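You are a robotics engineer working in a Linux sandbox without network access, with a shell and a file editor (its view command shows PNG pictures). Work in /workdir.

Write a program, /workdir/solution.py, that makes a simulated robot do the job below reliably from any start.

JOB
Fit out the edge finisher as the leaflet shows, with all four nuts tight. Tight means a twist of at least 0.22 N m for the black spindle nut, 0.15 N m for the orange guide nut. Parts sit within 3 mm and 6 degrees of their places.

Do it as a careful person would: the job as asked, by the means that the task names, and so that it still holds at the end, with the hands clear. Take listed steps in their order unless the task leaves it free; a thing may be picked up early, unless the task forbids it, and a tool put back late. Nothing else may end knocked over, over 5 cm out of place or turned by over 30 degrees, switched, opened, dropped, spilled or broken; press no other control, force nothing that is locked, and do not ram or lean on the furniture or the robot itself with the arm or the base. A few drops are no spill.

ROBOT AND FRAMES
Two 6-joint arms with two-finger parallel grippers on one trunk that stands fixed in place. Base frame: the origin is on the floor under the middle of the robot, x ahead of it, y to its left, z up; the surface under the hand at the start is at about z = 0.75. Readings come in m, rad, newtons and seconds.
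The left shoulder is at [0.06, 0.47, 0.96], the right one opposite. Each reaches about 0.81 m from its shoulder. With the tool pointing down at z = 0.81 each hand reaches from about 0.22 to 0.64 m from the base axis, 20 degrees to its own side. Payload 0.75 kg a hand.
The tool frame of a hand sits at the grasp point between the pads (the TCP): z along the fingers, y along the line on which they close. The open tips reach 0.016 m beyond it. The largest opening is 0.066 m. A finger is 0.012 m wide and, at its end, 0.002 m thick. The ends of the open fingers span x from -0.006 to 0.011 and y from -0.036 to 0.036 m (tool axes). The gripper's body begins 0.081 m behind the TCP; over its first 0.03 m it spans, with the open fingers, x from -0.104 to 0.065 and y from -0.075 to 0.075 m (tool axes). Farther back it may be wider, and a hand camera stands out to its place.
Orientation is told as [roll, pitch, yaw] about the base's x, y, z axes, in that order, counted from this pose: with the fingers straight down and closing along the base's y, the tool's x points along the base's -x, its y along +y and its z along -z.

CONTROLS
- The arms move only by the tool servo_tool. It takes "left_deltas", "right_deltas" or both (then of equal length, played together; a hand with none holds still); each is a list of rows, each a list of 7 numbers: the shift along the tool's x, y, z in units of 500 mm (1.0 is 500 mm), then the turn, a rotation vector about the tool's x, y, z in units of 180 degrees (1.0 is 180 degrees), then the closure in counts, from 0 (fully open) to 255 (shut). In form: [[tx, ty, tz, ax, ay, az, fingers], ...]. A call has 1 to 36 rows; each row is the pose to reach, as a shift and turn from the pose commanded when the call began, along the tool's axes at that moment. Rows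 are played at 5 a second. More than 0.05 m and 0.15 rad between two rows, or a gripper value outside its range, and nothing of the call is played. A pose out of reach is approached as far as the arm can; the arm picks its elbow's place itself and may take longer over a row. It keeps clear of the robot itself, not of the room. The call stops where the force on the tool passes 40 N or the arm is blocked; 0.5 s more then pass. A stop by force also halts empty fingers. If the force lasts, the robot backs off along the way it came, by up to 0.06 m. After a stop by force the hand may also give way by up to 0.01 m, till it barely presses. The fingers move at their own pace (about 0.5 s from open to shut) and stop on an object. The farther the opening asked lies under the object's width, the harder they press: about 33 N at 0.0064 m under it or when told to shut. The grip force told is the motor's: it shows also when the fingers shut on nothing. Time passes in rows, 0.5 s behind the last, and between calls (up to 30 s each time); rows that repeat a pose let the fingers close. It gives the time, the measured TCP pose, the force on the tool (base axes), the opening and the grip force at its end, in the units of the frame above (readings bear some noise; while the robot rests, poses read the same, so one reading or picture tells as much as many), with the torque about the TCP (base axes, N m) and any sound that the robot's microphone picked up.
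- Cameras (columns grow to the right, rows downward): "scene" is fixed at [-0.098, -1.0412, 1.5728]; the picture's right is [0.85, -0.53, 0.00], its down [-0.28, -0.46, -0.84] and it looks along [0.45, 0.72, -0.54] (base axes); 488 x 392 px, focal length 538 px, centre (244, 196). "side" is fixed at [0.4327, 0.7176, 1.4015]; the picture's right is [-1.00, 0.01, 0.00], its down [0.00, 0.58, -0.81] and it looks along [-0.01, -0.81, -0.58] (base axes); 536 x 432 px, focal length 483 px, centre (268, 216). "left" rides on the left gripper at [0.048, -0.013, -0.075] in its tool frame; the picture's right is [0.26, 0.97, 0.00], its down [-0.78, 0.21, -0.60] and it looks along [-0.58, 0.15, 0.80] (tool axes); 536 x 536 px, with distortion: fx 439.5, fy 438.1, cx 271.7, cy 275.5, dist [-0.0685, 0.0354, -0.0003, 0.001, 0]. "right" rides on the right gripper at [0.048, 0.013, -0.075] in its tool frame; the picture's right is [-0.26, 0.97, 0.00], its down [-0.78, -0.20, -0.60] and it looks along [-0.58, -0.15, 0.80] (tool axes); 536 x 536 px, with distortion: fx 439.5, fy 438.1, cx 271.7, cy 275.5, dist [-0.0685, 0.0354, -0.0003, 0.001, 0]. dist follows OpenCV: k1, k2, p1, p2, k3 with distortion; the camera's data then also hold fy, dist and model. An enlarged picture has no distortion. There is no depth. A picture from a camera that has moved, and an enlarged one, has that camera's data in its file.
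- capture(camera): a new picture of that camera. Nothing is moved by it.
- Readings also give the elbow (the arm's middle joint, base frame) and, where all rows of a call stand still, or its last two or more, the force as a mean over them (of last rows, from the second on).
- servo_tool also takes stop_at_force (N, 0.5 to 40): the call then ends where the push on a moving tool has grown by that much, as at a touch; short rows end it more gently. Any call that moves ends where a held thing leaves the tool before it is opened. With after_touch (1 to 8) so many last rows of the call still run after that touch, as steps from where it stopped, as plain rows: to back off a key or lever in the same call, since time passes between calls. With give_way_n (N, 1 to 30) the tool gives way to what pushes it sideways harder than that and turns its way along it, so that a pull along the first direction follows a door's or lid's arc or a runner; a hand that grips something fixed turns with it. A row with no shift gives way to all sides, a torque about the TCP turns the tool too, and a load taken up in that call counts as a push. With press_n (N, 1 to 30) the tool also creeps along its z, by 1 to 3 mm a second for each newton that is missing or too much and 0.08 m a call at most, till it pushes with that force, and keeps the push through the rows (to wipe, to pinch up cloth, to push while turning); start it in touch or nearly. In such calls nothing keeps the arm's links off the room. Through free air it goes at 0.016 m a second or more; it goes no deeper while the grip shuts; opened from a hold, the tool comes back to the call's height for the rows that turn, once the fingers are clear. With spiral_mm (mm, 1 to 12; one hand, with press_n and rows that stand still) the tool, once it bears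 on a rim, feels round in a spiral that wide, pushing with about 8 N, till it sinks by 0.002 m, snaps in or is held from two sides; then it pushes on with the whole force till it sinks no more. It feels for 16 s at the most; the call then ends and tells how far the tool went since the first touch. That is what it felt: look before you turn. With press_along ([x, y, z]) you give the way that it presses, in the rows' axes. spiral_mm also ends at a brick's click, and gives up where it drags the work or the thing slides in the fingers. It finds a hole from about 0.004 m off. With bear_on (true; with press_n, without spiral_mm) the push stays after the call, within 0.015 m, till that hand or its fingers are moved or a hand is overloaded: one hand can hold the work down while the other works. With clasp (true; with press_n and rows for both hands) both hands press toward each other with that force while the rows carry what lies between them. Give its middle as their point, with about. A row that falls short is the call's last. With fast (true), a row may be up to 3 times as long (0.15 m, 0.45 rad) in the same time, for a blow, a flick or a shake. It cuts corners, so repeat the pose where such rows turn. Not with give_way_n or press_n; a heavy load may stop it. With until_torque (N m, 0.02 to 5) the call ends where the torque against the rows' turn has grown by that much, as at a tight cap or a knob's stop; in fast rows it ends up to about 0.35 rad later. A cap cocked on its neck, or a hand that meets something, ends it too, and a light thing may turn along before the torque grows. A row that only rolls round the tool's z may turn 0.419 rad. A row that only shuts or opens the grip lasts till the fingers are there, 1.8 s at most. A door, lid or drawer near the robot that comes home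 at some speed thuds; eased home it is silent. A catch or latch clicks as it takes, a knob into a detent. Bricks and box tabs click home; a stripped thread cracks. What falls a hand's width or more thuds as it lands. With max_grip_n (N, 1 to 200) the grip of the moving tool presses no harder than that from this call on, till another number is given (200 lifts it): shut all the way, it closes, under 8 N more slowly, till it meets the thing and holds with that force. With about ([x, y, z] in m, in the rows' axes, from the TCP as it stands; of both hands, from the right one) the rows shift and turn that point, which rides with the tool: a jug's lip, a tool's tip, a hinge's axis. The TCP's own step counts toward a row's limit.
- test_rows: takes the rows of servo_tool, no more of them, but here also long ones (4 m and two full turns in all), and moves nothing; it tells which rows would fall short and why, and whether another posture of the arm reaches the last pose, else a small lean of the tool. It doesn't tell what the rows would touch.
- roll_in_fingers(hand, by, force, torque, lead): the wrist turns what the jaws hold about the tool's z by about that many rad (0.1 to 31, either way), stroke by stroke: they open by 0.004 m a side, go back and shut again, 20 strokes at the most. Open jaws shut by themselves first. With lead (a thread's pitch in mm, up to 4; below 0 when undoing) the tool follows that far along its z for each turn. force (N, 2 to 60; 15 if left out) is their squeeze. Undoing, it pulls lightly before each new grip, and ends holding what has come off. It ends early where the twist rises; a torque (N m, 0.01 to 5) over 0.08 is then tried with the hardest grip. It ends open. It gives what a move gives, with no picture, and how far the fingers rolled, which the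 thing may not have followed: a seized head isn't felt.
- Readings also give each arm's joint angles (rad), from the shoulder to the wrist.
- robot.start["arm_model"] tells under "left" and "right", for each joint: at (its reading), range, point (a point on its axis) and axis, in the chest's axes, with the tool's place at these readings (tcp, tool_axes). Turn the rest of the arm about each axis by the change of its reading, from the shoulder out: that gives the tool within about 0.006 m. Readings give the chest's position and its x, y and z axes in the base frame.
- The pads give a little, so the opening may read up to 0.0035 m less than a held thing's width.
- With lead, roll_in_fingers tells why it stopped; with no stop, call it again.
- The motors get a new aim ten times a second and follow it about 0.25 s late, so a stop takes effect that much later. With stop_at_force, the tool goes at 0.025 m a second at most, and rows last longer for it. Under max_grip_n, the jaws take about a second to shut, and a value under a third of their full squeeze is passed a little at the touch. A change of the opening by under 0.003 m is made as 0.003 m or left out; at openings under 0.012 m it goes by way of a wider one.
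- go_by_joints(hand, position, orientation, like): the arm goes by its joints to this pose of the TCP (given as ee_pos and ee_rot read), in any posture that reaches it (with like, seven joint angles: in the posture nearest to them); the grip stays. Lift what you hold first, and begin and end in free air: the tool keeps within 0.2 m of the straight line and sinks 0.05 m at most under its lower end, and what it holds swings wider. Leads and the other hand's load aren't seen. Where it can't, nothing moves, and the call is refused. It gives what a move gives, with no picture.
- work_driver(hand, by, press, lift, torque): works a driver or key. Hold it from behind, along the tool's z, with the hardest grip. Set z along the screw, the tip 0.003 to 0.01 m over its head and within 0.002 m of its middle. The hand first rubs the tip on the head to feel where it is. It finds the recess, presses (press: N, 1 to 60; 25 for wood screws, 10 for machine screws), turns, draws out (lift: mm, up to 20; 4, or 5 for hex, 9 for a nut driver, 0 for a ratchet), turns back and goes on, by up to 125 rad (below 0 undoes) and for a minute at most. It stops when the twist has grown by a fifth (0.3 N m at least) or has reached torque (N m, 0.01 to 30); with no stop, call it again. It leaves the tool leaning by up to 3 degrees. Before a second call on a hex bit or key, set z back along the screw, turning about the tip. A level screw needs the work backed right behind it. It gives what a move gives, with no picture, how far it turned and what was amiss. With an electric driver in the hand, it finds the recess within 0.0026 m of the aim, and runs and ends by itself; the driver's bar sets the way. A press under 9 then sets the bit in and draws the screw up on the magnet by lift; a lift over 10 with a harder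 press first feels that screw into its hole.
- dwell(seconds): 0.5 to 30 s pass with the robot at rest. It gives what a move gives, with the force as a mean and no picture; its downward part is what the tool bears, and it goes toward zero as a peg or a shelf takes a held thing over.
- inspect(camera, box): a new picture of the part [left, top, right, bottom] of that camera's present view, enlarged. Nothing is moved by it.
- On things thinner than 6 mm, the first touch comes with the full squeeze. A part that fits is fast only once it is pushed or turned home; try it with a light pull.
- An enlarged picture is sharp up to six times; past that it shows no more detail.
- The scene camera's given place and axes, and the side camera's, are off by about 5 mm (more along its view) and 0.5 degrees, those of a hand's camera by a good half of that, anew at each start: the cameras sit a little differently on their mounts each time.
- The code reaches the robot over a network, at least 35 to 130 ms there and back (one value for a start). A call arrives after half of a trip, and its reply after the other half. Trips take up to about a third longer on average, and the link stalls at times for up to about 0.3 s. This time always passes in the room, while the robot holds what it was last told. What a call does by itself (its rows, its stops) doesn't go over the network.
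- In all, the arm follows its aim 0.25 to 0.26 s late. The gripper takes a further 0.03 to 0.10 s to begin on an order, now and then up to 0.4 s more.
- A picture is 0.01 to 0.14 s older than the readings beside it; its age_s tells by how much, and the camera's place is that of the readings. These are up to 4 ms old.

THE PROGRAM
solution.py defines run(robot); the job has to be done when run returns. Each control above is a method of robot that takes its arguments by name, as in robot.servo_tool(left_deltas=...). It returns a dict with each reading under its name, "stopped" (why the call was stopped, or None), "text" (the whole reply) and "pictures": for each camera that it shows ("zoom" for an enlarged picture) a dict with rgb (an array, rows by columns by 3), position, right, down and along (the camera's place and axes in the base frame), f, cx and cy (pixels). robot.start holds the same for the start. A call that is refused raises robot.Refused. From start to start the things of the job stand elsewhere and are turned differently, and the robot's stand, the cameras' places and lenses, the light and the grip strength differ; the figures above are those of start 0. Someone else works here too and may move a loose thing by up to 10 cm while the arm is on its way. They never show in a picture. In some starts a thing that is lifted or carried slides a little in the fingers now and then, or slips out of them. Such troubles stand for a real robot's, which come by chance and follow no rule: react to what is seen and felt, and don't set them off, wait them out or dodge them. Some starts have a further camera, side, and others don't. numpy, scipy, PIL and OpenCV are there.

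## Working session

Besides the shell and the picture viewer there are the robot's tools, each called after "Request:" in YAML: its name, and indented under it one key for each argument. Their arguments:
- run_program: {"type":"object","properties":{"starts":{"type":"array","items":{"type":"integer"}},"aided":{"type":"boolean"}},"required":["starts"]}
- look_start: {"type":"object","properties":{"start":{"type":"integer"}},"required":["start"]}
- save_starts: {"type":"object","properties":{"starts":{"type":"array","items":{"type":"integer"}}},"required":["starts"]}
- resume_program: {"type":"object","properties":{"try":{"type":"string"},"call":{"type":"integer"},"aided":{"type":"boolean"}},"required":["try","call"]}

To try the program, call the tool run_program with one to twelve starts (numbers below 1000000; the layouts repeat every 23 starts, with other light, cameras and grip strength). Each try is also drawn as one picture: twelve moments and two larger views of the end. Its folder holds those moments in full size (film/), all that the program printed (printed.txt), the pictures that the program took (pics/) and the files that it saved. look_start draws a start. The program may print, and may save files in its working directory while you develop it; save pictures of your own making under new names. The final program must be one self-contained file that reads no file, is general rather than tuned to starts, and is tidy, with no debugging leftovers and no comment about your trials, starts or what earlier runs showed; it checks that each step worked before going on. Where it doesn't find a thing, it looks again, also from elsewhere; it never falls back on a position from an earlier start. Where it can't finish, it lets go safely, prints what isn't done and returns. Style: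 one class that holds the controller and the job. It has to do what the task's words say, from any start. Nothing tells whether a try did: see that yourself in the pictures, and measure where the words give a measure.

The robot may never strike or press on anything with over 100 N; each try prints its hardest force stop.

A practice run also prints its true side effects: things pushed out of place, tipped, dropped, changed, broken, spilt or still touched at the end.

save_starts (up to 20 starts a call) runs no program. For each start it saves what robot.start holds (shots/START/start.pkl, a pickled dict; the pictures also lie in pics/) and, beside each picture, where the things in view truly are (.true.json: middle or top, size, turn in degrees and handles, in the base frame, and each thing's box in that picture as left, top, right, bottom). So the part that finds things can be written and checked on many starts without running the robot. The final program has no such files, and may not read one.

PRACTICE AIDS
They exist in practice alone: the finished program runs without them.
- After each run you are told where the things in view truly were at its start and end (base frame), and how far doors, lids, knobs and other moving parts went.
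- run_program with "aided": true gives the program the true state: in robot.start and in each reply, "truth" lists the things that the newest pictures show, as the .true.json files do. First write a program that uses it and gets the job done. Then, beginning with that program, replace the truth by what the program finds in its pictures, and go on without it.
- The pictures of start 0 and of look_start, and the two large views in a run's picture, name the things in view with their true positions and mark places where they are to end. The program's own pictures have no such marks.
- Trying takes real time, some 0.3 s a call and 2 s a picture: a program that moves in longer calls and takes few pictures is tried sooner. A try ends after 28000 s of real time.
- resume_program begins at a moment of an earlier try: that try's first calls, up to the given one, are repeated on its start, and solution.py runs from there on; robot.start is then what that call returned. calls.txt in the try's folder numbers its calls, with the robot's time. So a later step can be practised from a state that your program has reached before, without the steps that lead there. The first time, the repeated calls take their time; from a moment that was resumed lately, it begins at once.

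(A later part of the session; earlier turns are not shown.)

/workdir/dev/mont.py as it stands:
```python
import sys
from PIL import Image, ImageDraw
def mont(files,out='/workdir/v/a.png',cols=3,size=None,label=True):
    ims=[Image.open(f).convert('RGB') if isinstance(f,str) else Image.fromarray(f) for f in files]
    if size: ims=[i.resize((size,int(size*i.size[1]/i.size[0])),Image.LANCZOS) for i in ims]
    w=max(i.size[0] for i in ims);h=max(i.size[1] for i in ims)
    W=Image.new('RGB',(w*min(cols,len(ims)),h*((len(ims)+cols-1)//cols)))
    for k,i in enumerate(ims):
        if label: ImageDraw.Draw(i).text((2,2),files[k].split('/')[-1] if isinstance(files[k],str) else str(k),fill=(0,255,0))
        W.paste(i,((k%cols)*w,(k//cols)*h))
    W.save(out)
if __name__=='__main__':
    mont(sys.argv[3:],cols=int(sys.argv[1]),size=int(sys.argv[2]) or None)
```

Request:
run_program:
  starts: [90,91,92,93,94,95,96,97,98,99,100,101]

```text
start 90: the program ran to its end; ended at 2400 s after 1503 calls; force stops 0; side effects: none; picture: runs/064_start90/film.png
truly, at the start (base frame, m): steel collar middle [0.333, 0.351, 0.754], turned -68.0 degrees; sanding drum middle [0.556, 0.291, 0.771], turned -170.0 degrees; steel collar middle [0.387, 0.266, 0.754], turned 171.0 degrees; steel collar middle [0.341, -0.231, 0.754], turned -30.0 degrees; grooved burnisher middle [0.275, -0.188, 0.766], turned -74.0 degrees; brass spacer middle [0.604, 0.052, 0.756], turned 163.0 degrees; felt buff middle [0.637, -0.144, 0.759], turned 52.0 degrees; steel collar middle [0.508, -0.218, 0.754], turned -2.0 degrees; strap guide middle [0.316, 0.005, 0.756], turned 72.0 degrees; beeswax stick middle [0.616, -0.241, 0.777], turned -49.0 degrees; little gum jar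 middle [0.327, 0.275, 0.77], turned -69.0 degrees; black spindle nut middle [0.407, 0.394, 0.758], turned -8.0 degrees; orange guide nut middle [0.402, 0.21, 0.758], turned -99.0 degrees; black spindle nut middle [0.515, -0.102, 0.758], turned 180.0 degrees; orange guide nut middle [0.362, -0.165, 0.758], turned 85.0 degrees; scrap tray middle [0.445, -0.383, 0.763], turned -90.0 degrees
truly, at the end (base frame, m): steel collar middle [0.508, 0.11, 0.857], turned -38.0 degrees; sanding drum middle [0.507, 0.11, 0.832], turned 172.0 degrees; steel collar middle [0.507, 0.11, 0.806], turned 161.0 degrees; steel collar middle [0.507, 0.009, 0.877], turned -83.0 degrees; grooved burnisher middle [0.507, 0.01, 0.827], turned -145.0 degrees; felt buff middle [0.507, 0.01, 0.864], turned 71.0 degrees; steel collar middle [0.507, 0.01, 0.806], turned -23.0 degrees; strap guide middle [0.435, 0.06, 0.808], turned 90.0 degrees; beeswax stick middle [0.556, -0.045, 0.829], turned -90.0 degrees; little gum jar middle [0.552, 0.163, 0.822], turned -60.0 degrees; black spindle nut middle [0.507, 0.11, 0.87], turned -123.0 degrees; orange guide nut middle [0.435, 0.155, 0.822], turned -128.0 degrees; black spindle nut middle [0.507, 0.01, 0.89], turned 56.0 degrees; orange guide nut middle [0.435, -0.035, 0.822], turned 57.0 degrees; care tray middle [0.446, 0.55, 0.764], turned -90.0 degrees; scrap tray middle [0.445, -0.383, 0.763], turned -90.0 degrees
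The edge finisher is fitted out and its four nuts are tight.

start 91: the program ran to its end; ended at 2183 s after 1337 calls; force stops 0; side effects: none; picture: runs/064_start91/film.png
truly, at the start (base frame, m): steel collar middle [0.555, 0.092, 0.754], turned -7.0 degrees; sanding drum middle [0.408, 0.145, 0.771], turned 176.0 degrees; steel collar middle [0.291, 0.078, 0.754], turned 93.0 degrees; steel collar middle [0.389, -0.29, 0.754], turned -47.0 degrees; grooved burnisher middle [0.592, -0.309, 0.766], turned -101.0 degrees; brass spacer middle [0.335, -0.039, 0.756], turned 85.0 degrees; felt buff middle [0.586, -0.201, 0.759], turned -64.0 degrees; steel collar middle [0.264, -0.272, 0.754], turned 33.0 degrees; strap guide middle [0.272, -0.104, 0.756], turned -88.0 degrees; beeswax stick middle [0.405, -0.353, 0.777], turned 77.0 degrees; little gum jar middle [0.554, 0.151, 0.77], turned 15.0 degrees; black spindle nut middle [0.374, 0.212, 0.758], turned -125.0 degrees; orange guide nut middle [0.218, 0.086, 0.758], turned 89.0 degrees; black spindle nut middle [0.517, -0.264, 0.758], turned 92.0 degrees; orange guide nut middle [0.537, -0.372, 0.758], turned -124.0 degrees; scrap tray middle [0.395, -0.533, 0.763], turned -90.0 degrees
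truly, at the end (base frame, m): steel collar middle [0.457, -0.14, 0.877], turned 13.0 degrees; sanding drum middle [0.457, -0.04, 0.832], turned -154.0 degrees; steel collar middle [0.457, -0.041, 0.857], turned 72.0 degrees; steel collar middle [0.457, -0.04, 0.806], turned -27.0 degrees; grooved burnisher middle [0.457, -0.14, 0.827], turned -51.0 degrees; brass spacer middle [0.457, -0.14, 0.849], turned 124.0 degrees; felt buff middle [0.457, -0.14, 0.864], turned -4.0 degrees; steel collar middle [0.457, -0.14, 0.806], turned 73.0 degrees; strap guide middle [0.386, -0.089, 0.808], turned -90.0 degrees; beeswax stick middle [0.506, -0.195, 0.829], turned 91.0 degrees; little gum jar middle [0.503, 0.012, 0.822], turned 27.0 degrees; black spindle nut middle [0.457, -0.14, 0.89], turned 125.0 degrees; orange guide nut middle [0.385, -0.185, 0.822], turned 98.0 degrees; black spindle nut middle [0.457, -0.04, 0.87], turned 27.0 degrees; orange guide nut middle [0.385, 0.005, 0.822], turned -104.0 degrees; scrap tray middle [0.395, -0.533, 0.763], turned -90.0 degrees
Setback: the jar is no longer where it was.
The edge finisher is fitted out and its four nuts are tight.

start 92: the program ran to its end; ended at 2260 s after 1353 calls; force stops 0; side effects: none; picture: runs/064_start92/film.png
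truly, at the start (base frame, m): steel collar middle [0.509, 0.185, 0.754], turned -93.0 degrees; sanding drum middle [0.276, 0.052, 0.771], turned 106.0 degrees; steel collar middle [0.579, -0.049, 0.756], turned 102.0 degrees; steel collar middle [0.371, -0.328, 0.754], turned -95.0 degrees; grooved burnisher middle [0.589, -0.168, 0.766], turned -120.0 degrees; brass spacer middle [0.285, -0.271, 0.756], turned 144.0 degrees; felt buff middle [0.444, -0.327, 0.759], turned -75.0 degrees; steel collar middle [0.526, -0.358, 0.754], turned -43.0 degrees; strap guide middle [0.269, -0.113, 0.756], turned -102.0 degrees; beeswax stick middle [0.569, -0.259, 0.777], turned -6.0 degrees; little gum jar middle [0.566, 0.211, 0.77], turned 136.0 degrees; black spindle nut middle [0.492, 0.259, 0.758], turned 11.0 degrees; orange guide nut middle [0.283, 0.206, 0.758], turned -2.0 degrees; black spindle nut middle [0.34, -0.211, 0.758], turned -92.0 degrees; orange guide nut middle [0.583, -0.39, 0.758], turned -62.0 degrees; scrap tray middle [0.395, -0.533, 0.763], turned -90.0 degrees
truly, at the end (base frame, m): steel collar middle [0.457, -0.04, 0.857], turned -119.0 degrees; sanding drum middle [0.457, -0.041, 0.832], turned 77.0 degrees; steel collar middle [0.457, -0.141, 0.877], turned 124.0 degrees; steel collar middle [0.457, -0.139, 0.806], turned -34.0 degrees; grooved burnisher middle [0.457, -0.14, 0.827], turned -80.0 degrees; brass spacer middle [0.457, -0.139, 0.849], turned 145.0 degrees; felt buff middle [0.457, -0.14, 0.864], turned -55.0 degrees; steel collar middle [0.456, -0.04, 0.806], turned -3.0 degrees; strap guide middle [0.386, -0.091, 0.808], turned -90.0 degrees; beeswax stick middle [0.505, -0.196, 0.829], turned 0.0 degrees; little gum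 jar middle [0.503, 0.013, 0.822], turned 117.0 degrees; black spindle nut middle [0.457, -0.14, 0.89], turned -169.0 degrees; orange guide nut middle [0.385, 0.005, 0.822], turned -35.0 degrees; black spindle nut middle [0.457, -0.04, 0.87], turned -97.0 degrees; orange guide nut middle [0.385, -0.185, 0.822], turned -36.0 degrees; scrap tray middle [0.395, -0.533, 0.763], turned -90.0 degrees
Setback: the collar is no longer where it was.
The edge finisher is fitted out and its four nuts are tight.

start 93: the program ran to its end; ended at 2265 s after 1390 calls; force stops 0; side effects: none; picture: runs/064_start93/film.png
truly, at the start (base frame, m): steel collar middle [0.339, -0.002, 0.754], turned -149.0 degrees; sanding drum middle [0.455, 0.131, 0.771], turned -166.0 degrees; steel collar middle [0.569, 0.1, 0.754], turned -122.0 degrees; steel collar middle [0.242, -0.1, 0.754], turned 177.0 degrees; grooved burnisher middle [0.522, -0.35, 0.766], turned -178.0 degrees; brass spacer middle [0.536, -0.293, 0.756], turned 63.0 degrees; felt buff middle [0.564, -0.196, 0.759], turned 145.0 degrees; steel collar middle [0.313, -0.364, 0.754], turned 7.0 degrees; strap guide middle [0.323, -0.19, 0.756], turned 96.0 degrees; beeswax stick middle [0.587, -0.125, 0.777], turned -175.0 degrees; little gum jar middle [0.564, 0.032, 0.77], turned -61.0 degrees; black spindle nut middle [0.231, 0.026, 0.758], turned -8.0 degrees; orange guide nut middle [0.401, 0.245, 0.758], turned -111.0 degrees; black spindle nut middle [0.236, -0.221, 0.758], turned 135.0 degrees; orange guide nut middle [0.425, -0.298, 0.758], turned 9.0 degrees; care tray middle [0.396, 0.4, 0.764], turned -90.0 degrees
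truly, at the end (base frame, m): steel collar middle [0.457, -0.041, 0.857], turned -93.0 degrees; sanding drum middle [0.457, -0.04, 0.832], turned -147.0 degrees; steel collar middle [0.457, -0.141, 0.877], turned -166.0 degrees; steel collar middle [0.457, -0.14, 0.806], turned -117.0 degrees; grooved burnisher middle [0.457, -0.141, 0.827], turned -149.0 degrees; brass spacer middle [0.457, -0.14, 0.849], turned 88.0 degrees; felt buff middle [0.457, -0.14, 0.864], turned -145.0 degrees; steel collar middle [0.457, -0.041, 0.806], turned 93.0 degrees; strap guide middle [0.385, -0.091, 0.808], turned 90.0 degrees; beeswax stick middle [0.504, -0.197, 0.829], turned -180.0 degrees; little gum jar middle [0.502, 0.013, 0.822], turned -91.0 degrees; black spindle nut middle [0.457, -0.14, 0.89], turned -40.0 degrees; orange guide nut middle [0.385, 0.005, 0.822], turned -162.0 degrees; black spindle nut middle [0.457, -0.04, 0.87], turned -100.0 degrees; orange guide nut middle [0.385, -0.185, 0.822], turned -8.0 degrees; scrap tray middle [0.395, -0.533, 0.763], turned -90.0 degrees
Setback: the black nut is no longer where it was.
The edge finisher is fitted out and its four nuts are tight.

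start 94: the program ran to its end; ended at 2348 s after 1434 calls; force stops 0; side effects: none; picture: runs/064_start94/film.png
truly, at the start (base frame, m): steel collar middle [0.445, 0.175, 0.754], turned -101.0 degrees; sanding drum middle [0.281, -0.046, 0.771], turned 179.0 degrees; steel collar middle [0.634, 0.206, 0.754], turned 88.0 degrees; steel collar middle [0.29, -0.277, 0.754], turned -57.0 degrees; grooved burnisher middle [0.361, -0.289, 0.766], turned -93.0 degrees; brass spacer middle [0.431, -0.242, 0.756], turned 135.0 degrees; felt buff middle [0.582, -0.222, 0.759], turned -11.0 degrees; steel collar middle [0.344, -0.365, 0.754], turned -161.0 degrees; strap guide middle [0.361, -0.036, 0.756], turned -100.0 degrees; beeswax stick middle [0.661, -0.324, 0.777], turned -84.0 degrees; little gum jar middle [0.359, 0.195, 0.77], turned 101.0 degrees; black spindle nut middle [0.585, 0.176, 0.758], turned -90.0 degrees; orange guide nut middle [0.27, 0.295, 0.758], turned 48.0 degrees; black spindle nut middle [0.607, -0.301, 0.758], turned -96.0 degrees; orange guide nut middle [0.64, -0.093, 0.758], turned 117.0 degrees
truly, at the end (base frame, m): steel collar middle [0.507, 0.01, 0.857], turned -152.0 degrees; sanding drum middle [0.507, 0.01, 0.832], turned -151.0 degrees; steel collar middle [0.507, 0.011, 0.806], turned 57.0 degrees; steel collar middle [0.507, -0.091, 0.877], turned -127.0 degrees; grooved burnisher middle [0.507, -0.09, 0.827], turned -82.0 degrees; brass spacer middle [0.508, -0.09, 0.849], turned 145.0 degrees; felt buff middle [0.507, -0.09, 0.864], turned -21.0 degrees; steel collar middle [0.507, -0.09, 0.806], turned 159.0 degrees; strap guide middle [0.435, -0.04, 0.808], turned -90.0 degrees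; beeswax stick middle [0.556, -0.145, 0.829], turned -90.0 degrees; little gum jar middle [0.553, 0.063, 0.822], turned 60.0 degrees; black spindle nut middle [0.507, 0.01, 0.87], turned -161.0 degrees; orange guide nut middle [0.435, 0.055, 0.822], turned -6.0 degrees; black spindle nut middle [0.507, -0.09, 0.89], turned -154.0 degrees; orange guide nut middle [0.435, -0.135, 0.822], turned 79.0 degrees; scrap tray middle [0.445, -0.483, 0.763], turned -90.0 degrees
The edge finisher is fitted out and its four nuts are tight.

start 95: the program ran to its end; ended at 2232 s after 1355 calls; force stops 0; side effects: none; picture: runs/064_start95/film.png
truly, at the start (base frame, m): steel collar middle [0.575, 0.232, 0.754], turned -45.0 degrees; sanding drum middle [0.337, 0.204, 0.771], turned -26.0 degrees; steel collar middle [0.406, 0.33, 0.754], turned -75.0 degrees; steel collar middle [0.32, 0.035, 0.754], turned -178.0 degrees; grooved burnisher middle [0.358, -0.048, 0.766], turned -60.0 degrees; brass spacer middle [0.234, -0.097, 0.756], turned 132.0 degrees; felt buff middle [0.444, -0.092, 0.759], turned 82.0 degrees; steel collar middle [0.518, -0.091, 0.754], turned 13.0 degrees; strap guide middle [0.227, 0.179, 0.756], turned 82.0 degrees; beeswax stick middle [0.563, 0.119, 0.777], turned -108.0 degrees; little gum jar middle [0.313, 0.357, 0.77], turned -151.0 degrees; black spindle nut middle [0.565, 0.402, 0.758], turned -9.0 degrees; orange guide nut middle [0.232, 0.343, 0.758], turned 13.0 degrees; black spindle nut middle [0.294, -0.169, 0.758], turned 35.0 degrees; orange guide nut middle [0.601, -0.167, 0.758], turned -163.0 degrees; scrap tray middle [0.395, -0.333, 0.763], turned -90.0 degrees
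truly, at the end (base frame, m): steel collar middle [0.456, 0.16, 0.857], turned -126.0 degrees; sanding drum middle [0.457, 0.16, 0.832], turned -66.0 degrees; steel collar middle [0.457, 0.16, 0.806], turned -94.0 degrees; steel collar middle [0.457, 0.06, 0.806], turned 167.0 degrees; grooved burnisher middle [0.457, 0.059, 0.827], turned 2.0 degrees; brass spacer middle [0.457, 0.06, 0.849], turned 173.0 degrees; felt buff middle [0.456, 0.06, 0.864], turned 120.0 degrees; steel collar middle [0.457, 0.059, 0.877], turned 52.0 degrees; strap guide middle [0.385, 0.11, 0.808], turned 90.0 degrees; beeswax stick middle [0.506, 0.004, 0.829], turned 1.0 degrees; little gum jar middle [0.502, 0.213, 0.822], turned -162.0 degrees; black spindle nut middle [0.457, 0.16, 0.87], turned 180.0 degrees; orange guide nut middle [0.385, 0.205, 0.822], turned -67.0 degrees; black spindle nut middle [0.457, 0.06, 0.89], turned -60.0 degrees; orange guide nut middle [0.385, 0.015, 0.822], turned -174.0 degrees; green casket middle [0.428, -0.52, 0.792], turned -90.0 degrees
The edge finisher is fitted out and its four nuts are tight.

start 96: the program ran to its end; ended at 2150 s after 1237 calls; force stops 0; side effects: none; picture: runs/064_start96/film.png
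truly, at the start (base frame, m): steel collar middle [0.292, 0.232, 0.754], turned 123.0 degrees; sanding drum middle [0.537, 0.274, 0.771], turned -158.0 degrees; steel collar middle [0.222, 0.315, 0.754], turned -121.0 degrees; steel collar middle [0.339, -0.15, 0.754], turned -97.0 degrees; grooved burnisher middle [0.336, 0.019, 0.766], turned 171.0 degrees; brass spacer middle [0.415, -0.317, 0.756], turned -12.0 degrees; felt buff middle [0.698, -0.209, 0.759], turned -83.0 degrees; steel collar middle [0.494, -0.183, 0.754], turned -91.0 degrees; strap guide middle [0.256, -0.13, 0.756], turned 92.0 degrees; beeswax stick middle [0.617, -0.217, 0.777], turned -55.0 degrees; little gum jar middle [0.344, 0.161, 0.77], turned 165.0 degrees; black spindle nut middle [0.327, 0.358, 0.758], turned 0.0 degrees; orange guide nut middle [0.355, 0.227, 0.758], turned -11.0 degrees; black spindle nut middle [0.336, -0.271, 0.758], turned 46.0 degrees; orange guide nut middle [0.309, -0.072, 0.758], turned 13.0 degrees; scrap tray middle [0.395, -0.433, 0.763], turned -90.0 degrees
truly, at the end (base frame, m): steel collar middle [0.457, 0.061, 0.806], turned 133.0 degrees; sanding drum middle [0.457, 0.06, 0.832], turned 171.0 degrees; steel collar middle [0.457, 0.06, 0.857], turned -61.0 degrees; steel collar middle [0.456, -0.04, 0.877], turned -78.0 degrees; grooved burnisher middle [0.457, -0.041, 0.827], turned -140.0 degrees; brass spacer middle [0.457, -0.041, 0.849], turned 109.0 degrees; felt buff middle [0.457, -0.04, 0.864], turned -71.0 degrees; steel collar middle [0.457, -0.039, 0.806], turned -71.0 degrees; strap guide middle [0.385, 0.01, 0.808], turned 90.0 degrees; beeswax stick middle [0.505, -0.096, 0.829], turned -91.0 degrees; little gum jar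 middle [0.504, 0.113, 0.822], turned 176.0 degrees; black spindle nut middle [0.457, 0.06, 0.87], turned -12.0 degrees; orange guide nut middle [0.385, 0.105, 0.822], turned -88.0 degrees; black spindle nut middle [0.457, -0.04, 0.89], turned -102.0 degrees; orange guide nut middle [0.385, -0.085, 0.822], turned -39.0 degrees; care tray middle [0.396, 0.5, 0.764], turned -90.0 degrees
The edge finisher is fitted out and its four nuts are tight.

start 97: the program ran to its end; ended at 2447 s after 1415 calls; force stops 0; side effects: none; picture: runs/064_start97/film.png
truly, at the start (base frame, m): steel collar middle [0.545, 0.235, 0.754], turned 54.0 degrees; sanding drum middle [0.658, 0.333, 0.771], turned 125.0 degrees; steel collar middle [0.335, 0.401, 0.754], turned -41.0 degrees; steel collar middle [0.391, -0.242, 0.754], turned -94.0 degrees; grooved burnisher middle [0.372, -0.15, 0.766], turned -63.0 degrees; brass spacer middle [0.292, -0.221, 0.756], turned -33.0 degrees; felt buff middle [0.58, -0.224, 0.759], turned 133.0 degrees; steel collar middle [0.452, -0.09, 0.754], turned -160.0 degrees; strap guide middle [0.372, 0.069, 0.756], turned 77.0 degrees; beeswax stick middle [0.478, -0.168, 0.777], turned 23.0 degrees; little gum jar middle [0.375, 0.312, 0.77], turned 62.0 degrees; black spindle nut middle [0.412, 0.223, 0.758], turned -6.0 degrees; orange guide nut middle [0.52, 0.326, 0.758], turned -122.0 degrees; black spindle nut middle [0.579, -0.093, 0.758], turned -110.0 degrees; orange guide nut middle [0.333, -0.079, 0.758], turned 24.0 degrees; scrap tray middle [0.445, -0.383, 0.763], turned -90.0 degrees
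truly, at the end (base frame, m): steel collar middle [0.507, 0.11, 0.806], turned 73.0 degrees; sanding drum middle [0.507, 0.11, 0.832], turned 95.0 degrees; steel collar middle [0.507, 0.11, 0.857], turned -24.0 degrees; steel collar middle [0.507, 0.01, 0.877], turned -15.0 degrees; grooved burnisher middle [0.507, 0.01, 0.827], turned -13.0 degrees; brass spacer middle [0.507, 0.01, 0.849], turned -104.0 degrees; felt buff middle [0.507, 0.01, 0.864], turned -178.0 degrees; steel collar middle [0.507, 0.01, 0.806], turned 170.0 degrees; strap guide middle [0.435, 0.06, 0.808], turned -90.0 degrees; beeswax stick middle [0.555, -0.045, 0.829], turned -91.0 degrees; little gum jar middle [0.553, 0.163, 0.822], turned 104.0 degrees; black spindle nut middle [0.507, 0.11, 0.87], turned -36.0 degrees; orange guide nut middle [0.435, 0.155, 0.822], turned 172.0 degrees; black spindle nut middle [0.507, 0.01, 0.89], turned 143.0 degrees; orange guide nut middle [0.435, -0.035, 0.822], turned -13.0 degrees; scrap tray middle [0.445, -0.383, 0.763], turned -90.0 degrees
Setback: the jar is no longer where it was.
The edge finisher is fitted out and its four nuts are tight.

start 98: the program ran to its end; ended at 2156 s after 1310 calls; force stops 0; side effects: none; picture: runs/064_start98/film.png
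truly, at the start (base frame, m): steel collar middle [0.456, 0.259, 0.754], turned 172.0 degrees; sanding drum middle [0.371, 0.201, 0.771], turned -178.0 degrees; steel collar middle [0.471, 0.07, 0.754], turned 17.0 degrees; steel collar middle [0.319, -0.128, 0.754], turned 140.0 degrees; grooved burnisher middle [0.298, -0.203, 0.766], turned -176.0 degrees; brass spacer middle [0.577, -0.346, 0.756], turned 174.0 degrees; felt buff middle [0.42, -0.294, 0.759], turned 57.0 degrees; steel collar middle [0.317, -0.377, 0.754], turned 88.0 degrees; strap guide middle [0.301, 0.039, 0.756], turned 99.0 degrees; beeswax stick middle [0.508, -0.265, 0.777], turned -134.0 degrees; little gum jar middle [0.376, 0.093, 0.77], turned 76.0 degrees; black spindle nut middle [0.549, 0.072, 0.758], turned -11.0 degrees; orange guide nut middle [0.274, 0.204, 0.758], turned 151.0 degrees; black spindle nut middle [0.248, -0.347, 0.758], turned 74.0 degrees; orange guide nut middle [0.341, -0.292, 0.758], turned -140.0 degrees
truly, at the end (base frame, m): steel collar middle [0.457, -0.14, 0.877], turned 60.0 degrees; sanding drum middle [0.457, -0.039, 0.832], turned -138.0 degrees; steel collar middle [0.457, -0.039, 0.857], turned 77.0 degrees; steel collar middle [0.457, -0.041, 0.806], turned 170.0 degrees; grooved burnisher middle [0.457, -0.139, 0.827], turned 173.0 degrees; brass spacer middle [0.457, -0.14, 0.849], turned -157.0 degrees; felt buff middle [0.457, -0.14, 0.864], turned 66.0 degrees; steel collar middle [0.457, -0.139, 0.806], turned 148.0 degrees; strap guide middle [0.385, -0.09, 0.808], turned 90.0 degrees; beeswax stick middle [0.505, -0.196, 0.829], turned 180.0 degrees; little gum jar middle [0.504, 0.014, 0.822], turned 118.0 degrees; black spindle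 nut middle [0.457, -0.14, 0.89], turned -180.0 degrees; orange guide nut middle [0.385, 0.005, 0.822], turned 147.0 degrees; black spindle nut middle [0.457, -0.04, 0.87], turned -159.0 degrees; orange guide nut middle [0.385, -0.185, 0.822], turned -156.0 degrees; scrap tray middle [0.395, -0.533, 0.763], turned -90.0 degrees
Setback: the jar is no longer where it was.
The edge finisher is fitted out and its four nuts are tight.

start 99: the program ran to its end; ended at 2846 s after 1715 calls; force stops 0; side effects: none; picture: runs/064_start99/film.png
truly, at the start (base frame, m): steel collar middle [0.279, 0.128, 0.754], turned -57.0 degrees; sanding drum middle [0.433, 0.325, 0.771], turned 91.0 degrees; steel collar middle [0.251, 0.296, 0.754], turned -71.0 degrees; steel collar middle [0.245, -0.04, 0.754], turned 104.0 degrees; grooved burnisher middle [0.581, -0.095, 0.766], turned -16.0 degrees; brass spacer middle [0.248, -0.133, 0.756], turned -9.0 degrees; felt buff middle [0.441, -0.155, 0.759], turned -147.0 degrees; steel collar middle [0.363, -0.231, 0.754], turned -84.0 degrees; strap guide middle [0.329, -0.044, 0.756], turned -93.0 degrees; beeswax stick middle [0.53, -0.167, 0.777], turned 6.0 degrees; little gum jar middle [0.548, 0.057, 0.77], turned 164.0 degrees; black spindle nut middle [0.307, 0.401, 0.758], turned -29.0 degrees; orange guide nut middle [0.324, 0.342, 0.758], turned -139.0 degrees; black spindle nut middle [0.575, -0.027, 0.758], turned -86.0 degrees; orange guide nut middle [0.507, -0.233, 0.758], turned -148.0 degrees; scrap tray middle [0.395, -0.383, 0.763], turned -90.0 degrees
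truly, at the end (base frame, m): steel collar middle [0.457, 0.11, 0.806], turned -38.0 degrees; sanding drum middle [0.457, 0.11, 0.832], turned 70.0 degrees; steel collar middle [0.457, 0.111, 0.857], turned 102.0 degrees; steel collar middle [0.457, 0.01, 0.806], turned 143.0 degrees; grooved burnisher middle [0.458, 0.01, 0.827], turned -36.0 degrees; brass spacer middle [0.457, 0.01, 0.849], turned 30.0 degrees; felt buff middle [0.457, 0.01, 0.864], turned -119.0 degrees; steel collar middle [0.457, 0.009, 0.877], turned -124.0 degrees; strap guide middle [0.385, 0.061, 0.808], turned -90.0 degrees; beeswax stick middle [0.506, -0.046, 0.829], turned 90.0 degrees; little gum jar middle [0.503, 0.164, 0.822], turned -114.0 degrees; black spindle nut middle [0.457, 0.11, 0.87], turned -162.0 degrees; orange guide nut middle [0.385, 0.155, 0.822], turned 180.0 degrees; black spindle nut middle [0.457, 0.01, 0.89], turned 176.0 degrees; orange guide nut middle [0.385, -0.035, 0.822], turned -172.0 degrees; green casket middle [0.428, -0.57, 0.792], turned -90.0 degrees
Setback: the left arm did not get where it was sent (stopped in row 5 (left hand): the held thing left the tool; the commanded pose is now the measured one).
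Setback: the left arm did not get where it was sent (stopped in row 3 (left hand): the held thing left the tool; the commanded pose is now the measured one).
Setback: the left arm did not get where it was sent (stopped in row 10 (left hand): the held thing left the tool; the commanded pose is now the measured one).
The edge finisher is fitted out and its four nuts are tight.

start 100: the program ran to its end; ended at 2411 s after 1431 calls; force stops 0; side effects: none; picture: runs/064_start100/film.png
truly, at the start (base frame, m): steel collar middle [0.329, 0.382, 0.754], turned -159.0 degrees; sanding drum middle [0.481, 0.267, 0.771], turned -17.0 degrees; steel collar middle [0.364, 0.31, 0.754], turned 123.0 degrees; steel collar middle [0.384, 0.111, 0.754], turned 87.0 degrees; grooved burnisher middle [0.461, -0.169, 0.766], turned 91.0 degrees; brass spacer middle [0.571, -0.158, 0.756], turned -10.0 degrees; felt buff middle [0.327, -0.216, 0.759], turned -135.0 degrees; steel collar middle [0.327, -0.013, 0.754], turned -102.0 degrees; strap guide middle [0.267, -0.015, 0.756], turned -94.0 degrees; beeswax stick middle [0.393, -0.051, 0.777], turned 77.0 degrees; little gum jar middle [0.662, 0.321, 0.77], turned 68.0 degrees; black spindle nut middle [0.618, 0.204, 0.758], turned -45.0 degrees; orange guide nut middle [0.345, 0.201, 0.758], turned 38.0 degrees; black spindle nut middle [0.633, -0.18, 0.758], turned -71.0 degrees; orange guide nut middle [0.607, -0.033, 0.758], turned 4.0 degrees; care tray middle [0.446, 0.55, 0.764], turned -90.0 degrees
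truly, at the end (base frame, m): steel collar middle [0.507, 0.01, 0.877], turned -120.0 degrees; sanding drum middle [0.507, 0.11, 0.832], turned -27.0 degrees; steel collar middle [0.507, 0.11, 0.857], turned 113.0 degrees; steel collar middle [0.507, 0.01, 0.806], turned 48.0 degrees; grooved burnisher middle [0.507, 0.01, 0.827], turned 70.0 degrees; brass spacer middle [0.507, 0.01, 0.849], turned 9.0 degrees; felt buff middle [0.507, 0.009, 0.864], turned 165.0 degrees; steel collar middle [0.507, 0.111, 0.806], turned -82.0 degrees; strap guide middle [0.435, 0.061, 0.808], turned -90.0 degrees; beeswax stick middle [0.554, -0.046, 0.829], turned 91.0 degrees; little gum jar middle [0.553, 0.164, 0.822], turned 59.0 degrees; black spindle nut middle [0.507, 0.11, 0.87], turned -65.0 degrees; orange guide nut middle [0.435, 0.155, 0.822], turned 5.0 degrees; black spindle nut middle [0.507, 0.01, 0.89], turned -121.0 degrees; orange guide nut middle [0.435, -0.035, 0.822], turned -17.0 degrees; scrap tray middle [0.445, -0.383, 0.763], turned -90.0 degrees
The edge finisher is fitted out and its four nuts are tight.

start 101: the program ran to its end; ended at 2570 s after 1522 calls; force stops 0; side effects: none; picture: runs/064_start101/film.png
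truly, at the start (base frame, m): steel collar middle [0.293, 0.194, 0.754], turned -12.0 degrees; sanding drum middle [0.497, 0.191, 0.771], turned -60.0 degrees; steel collar middle [0.444, 0.109, 0.754], turned -104.0 degrees; steel collar middle [0.59, -0.252, 0.754], turned -128.0 degrees; grooved burnisher middle [0.504, -0.343, 0.766], turned 162.0 degrees; brass spacer middle [0.653, -0.09, 0.756], turned 160.0 degrees; felt buff middle [0.35, -0.298, 0.759], turned 159.0 degrees; steel collar middle [0.302, -0.055, 0.754], turned -139.0 degrees; strap guide middle [0.38, 0.015, 0.756], turned 90.0 degrees; beeswax stick middle [0.277, -0.22, 0.777], turned 13.0 degrees; little gum jar middle [0.611, 0.194, 0.77], turned -133.0 degrees; black spindle nut middle [0.478, 0.283, 0.758], turned 22.0 degrees; orange guide nut middle [0.38, 0.165, 0.758], turned -47.0 degrees; black spindle nut middle [0.388, -0.185, 0.758], turned 17.0 degrees; orange guide nut middle [0.711, -0.295, 0.758], turned 25.0 degrees
truly, at the end (base frame, m): steel collar middle [0.506, -0.09, 0.877], turned -53.0 degrees; sanding drum middle [0.507, 0.01, 0.832], turned -50.0 degrees; steel collar middle [0.506, 0.01, 0.857], turned -154.0 degrees; steel collar middle [0.507, -0.09, 0.806], turned -97.0 degrees; grooved burnisher middle [0.507, -0.09, 0.827], turned -178.0 degrees; brass spacer middle [0.508, -0.09, 0.849], turned 170.0 degrees; felt buff middle [0.507, -0.09, 0.864], turned 167.0 degrees; steel collar middle [0.507, 0.01, 0.806], turned -120.0 degrees; strap guide middle [0.434, -0.041, 0.808], turned 90.0 degrees; beeswax stick middle [0.555, -0.147, 0.829], turned 1.0 degrees; little gum jar middle [0.552, 0.063, 0.822], turned -142.0 degrees; black spindle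 nut middle [0.507, 0.01, 0.87], turned -104.0 degrees; orange guide nut middle [0.435, 0.055, 0.822], turned -90.0 degrees; black spindle nut middle [0.507, -0.09, 0.89], turned -31.0 degrees; orange guide nut middle [0.435, -0.135, 0.822], turned 52.0 degrees; scrap tray middle [0.445, -0.483, 0.763], turned -90.0 degrees
Setback: the collar is no longer where it was.
The edge finisher is fitted out and its four nuts are tight.
```

```bash
cd /workdir; grep -n "held thing" runs/064_start99/calls.txt | cut -c1-260; head -3 runs/064_start99/calls.txt | cut -c1-300; ls runs/064_start99/pics | wc -l;  ls runs/064_start99/pics | head -5
```

```text
1 2.7 s servo_tool
2 5.5 s servo_tool
3 8.1 s servo_tool
556
000_left.json
000_left.png
000_right.json
000_right.png
000_scene.json
```

View /workdir/runs/064_start99/film.png

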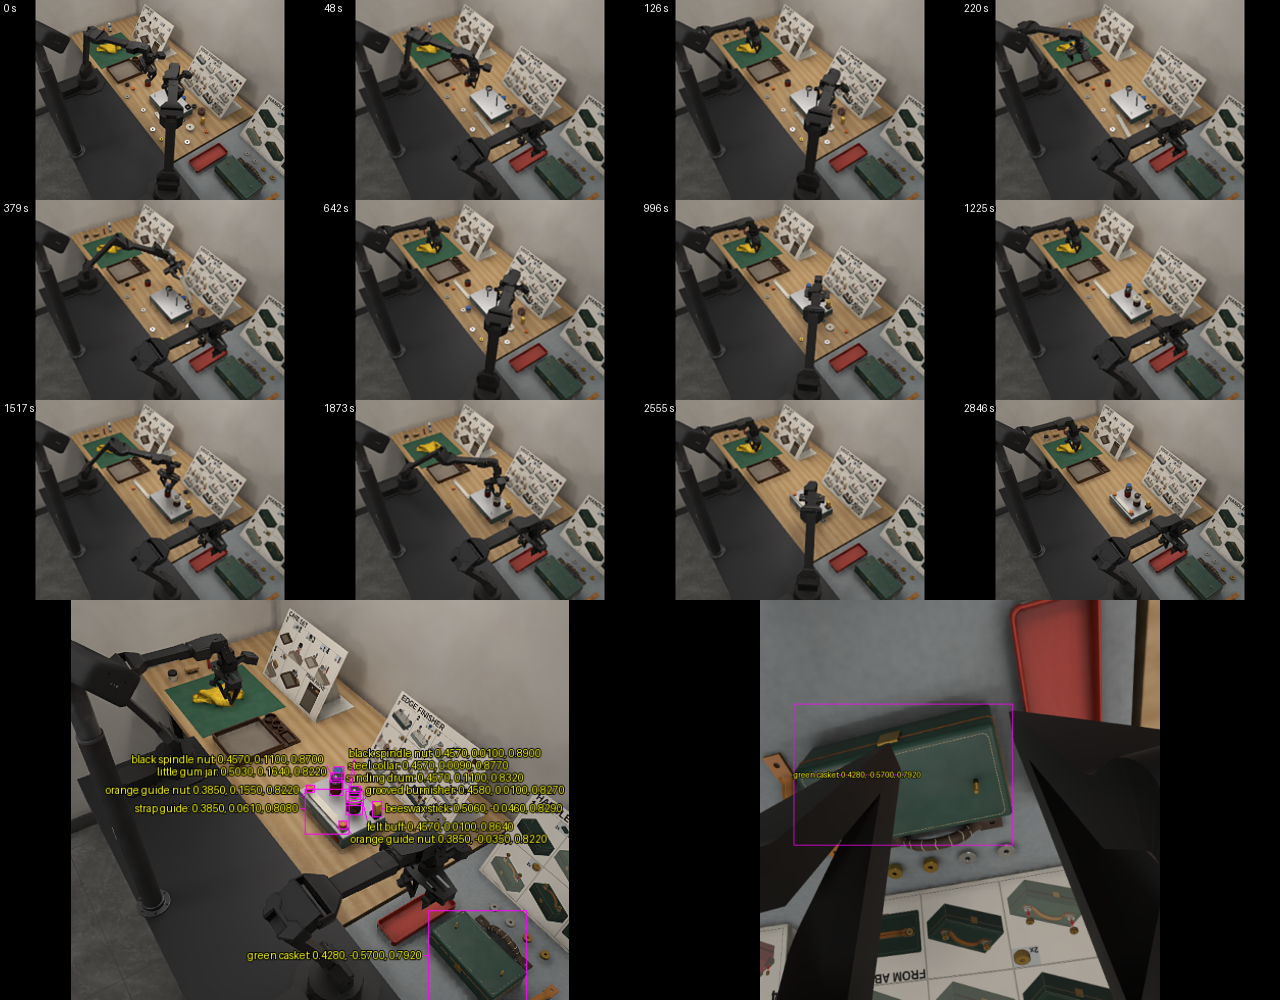

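```bash
cd /workdir; ls runs/064_start99/pics | grep png | sed 's/.png//' | awk -F_ '{printf "%s%s ", $1, substr($2,1,1)}' | cut -c1-1200
```

```text
000l 000r 000s 000s 006l 008l 014l 016l 020l 024l 027l 031l 034l 038l 042l 045l 050r 053r 056r 060r 063r 067r 070r 074r 078r 081r 086l 090l 093l 097l 1003z 100l 1010z 1012r 1021z 1030z 1037z 1047z 104l 1054z 1056l 1069z 1081z 108l 1090z 1101z 1110z 1120z 1129z 1137z 113r 1147z 116r 1179z 1192z 120r 1210z 1218z 1223z 1225l 1234z 123r 1247z 1254z 1263z 1269z 1276z 127r 1285z 1291z 1305z 130r 1315z 1321z 1329z 1335z 1343z 134r 1350z 1356z 1363z 1369z 1383z 1396z 140l 1411z 1421z 1433l 1442l 1448l 1450l 1463l 1474l 1479z 1490z 1496z 1498l 1504z 1520z 1529z 1539z 1547z 1556z 1564z 1573z 1580z 158l 1609z 1618z 162l 1631z 1638z 1646z 1648r 165l 1663z 1678z 1687z 168l 1697z 1705z 1719z 1728z 172l 1736z 1746z 175l 1764z 1776z 178l 183r 186r 189r 193r 196r 199r 202r 208l 217l 222l 240l 251l 258l 260z 269l 271z 280l 282z 290l 293z 302l 305z 313l 315z 323l 335l 338l 341l 345l 348l 351l 354l 358r 361r 364r 368r 371r 374r 377r 383z 395z 403l 406l 409l 412l 415l 418l 421l 426r 429r 432r 435r 438r 441r 444r 450z 456z 463z 465l 474z 482z 488z 499z 507z 509r 518z 528z 534z 541z 548z 550l 562z 572z 577z 584z 594z 596l 606z 615z 620z 628z 635z 637l 645z 658z 664z 672z 677z 679r 688z 699z 705z 713z 720
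```

```bash
cd /workdir; p=runs/064_start99/pics; python3 dev/mont.py 5 250 $p/140_left.png $p/208_left.png $p/217_left.png $p/222_left.png $p/240_left.png $p/251_left.png $p/260_zoom.png $p/323_left.png $p/383_zoom.png $p/395_zoom.png; sed -n 134,160p runs/064_start99/calls.txt | tr '\n' ';'
```

```text
134 209.5 s dwell;135 209.6 s capture;136 211.4 s servo_tool;137 212.5 s dwell;138 212.5 s capture;139 215.4 s servo_tool;140 216.4 s dwell;141 216.5 s capture;142 218.6 s servo_tool;143 219.6 s dwell;144 219.7 s capture;145 221.9 s servo_tool;146 223.0 s dwell;147 223.1 s capture;148 226.9 s servo_tool;149 228.0 s dwell;150 228.1 s capture;151 231.7 s servo_tool;152 234.7 s servo_tool;153 235.8 s dwell;154 235.8 s capture;155 237.5 s servo_tool;156 238.6 s dwell;157 238.6 s capture;158 240.4 s servo_tool;159 241.4 s dwell;160 241.5 s capture;
```

View /workdir/v/a.png

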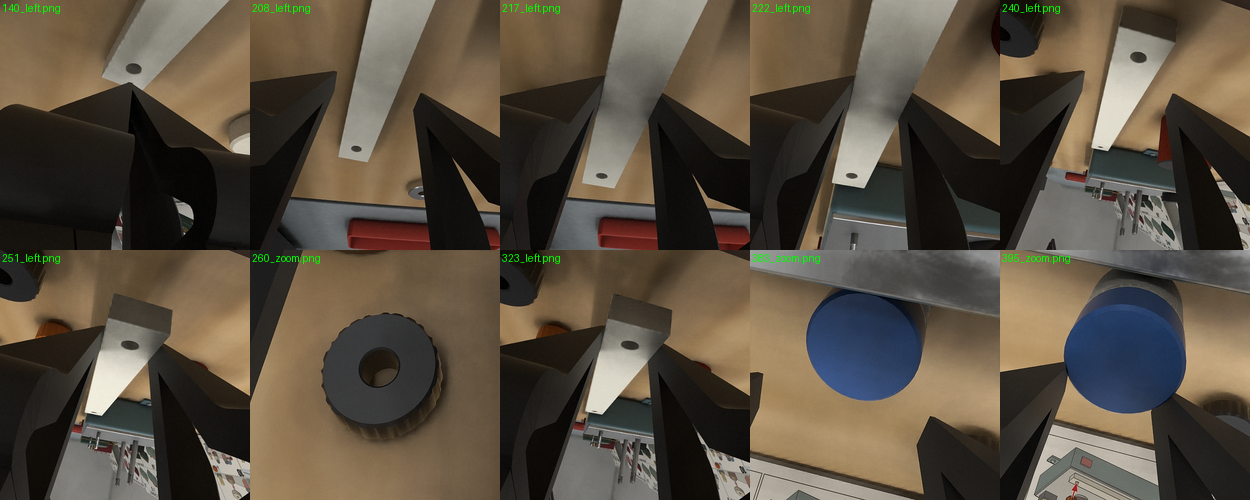

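```bash
cd /workdir; ls runs/064_start99/pics | grep png | sed 's/.png//' | sort -n | awk -F_ '$1>720{printf "%s%s ", $1, substr($2,1,1)}' | cut -c1-1200
```

```text
722l 732z 742z 748z 759z 766z 768r 789z 797z 803z 812z 820z 822z 824z 828l 832l 835l 838l 841l 844l 847l 851r 854r 857r 860r 863r 866r 869r 875z 883z 892z 894z 896z 900l 903l 906l 909l 912l 915l 918l 923r 926r 929r 932r 935r 938r 941r 946z 953z 959z 961l 972z 982z 988z 1003z 1010z 1012r 1021z 1030z 1037z 1047z 1054z 1056l 1069z 1081z 1090z 1101z 1110z 1120z 1129z 1137z 1147z 1179z 1192z 1210z 1218z 1223z 1225l 1234z 1247z 1254z 1263z 1269z 1276z 1285z 1291z 1305z 1315z 1321z 1329z 1335z 1343z 1350z 1356z 1363z 1369z 1383z 1396z 1411z 1421z 1433l 1442l 1448l 1450l 1463l 1474l 1479z 1490z 1496z 1498l 1504z 1520z 1529z 1539z 1547z 1556z 1564z 1573z 1580z 1609z 1618z 1631z 1638z 1646z 1648r 1663z 1678z 1687z 1697z 1705z 1719z 1728z 1736z 1746z 1764z 1776z 
```

```bash
cd /workdir; p=runs/064_start99/pics; python3 dev/mont.py 4 250 $p/812_zoom.png $p/820_zoom.png $p/822_zoom.png $p/875_zoom.png $p/883_zoom.png $p/892_zoom.png $p/946_zoom.png $p/953_zoom.png
```

```text
(no output)
```

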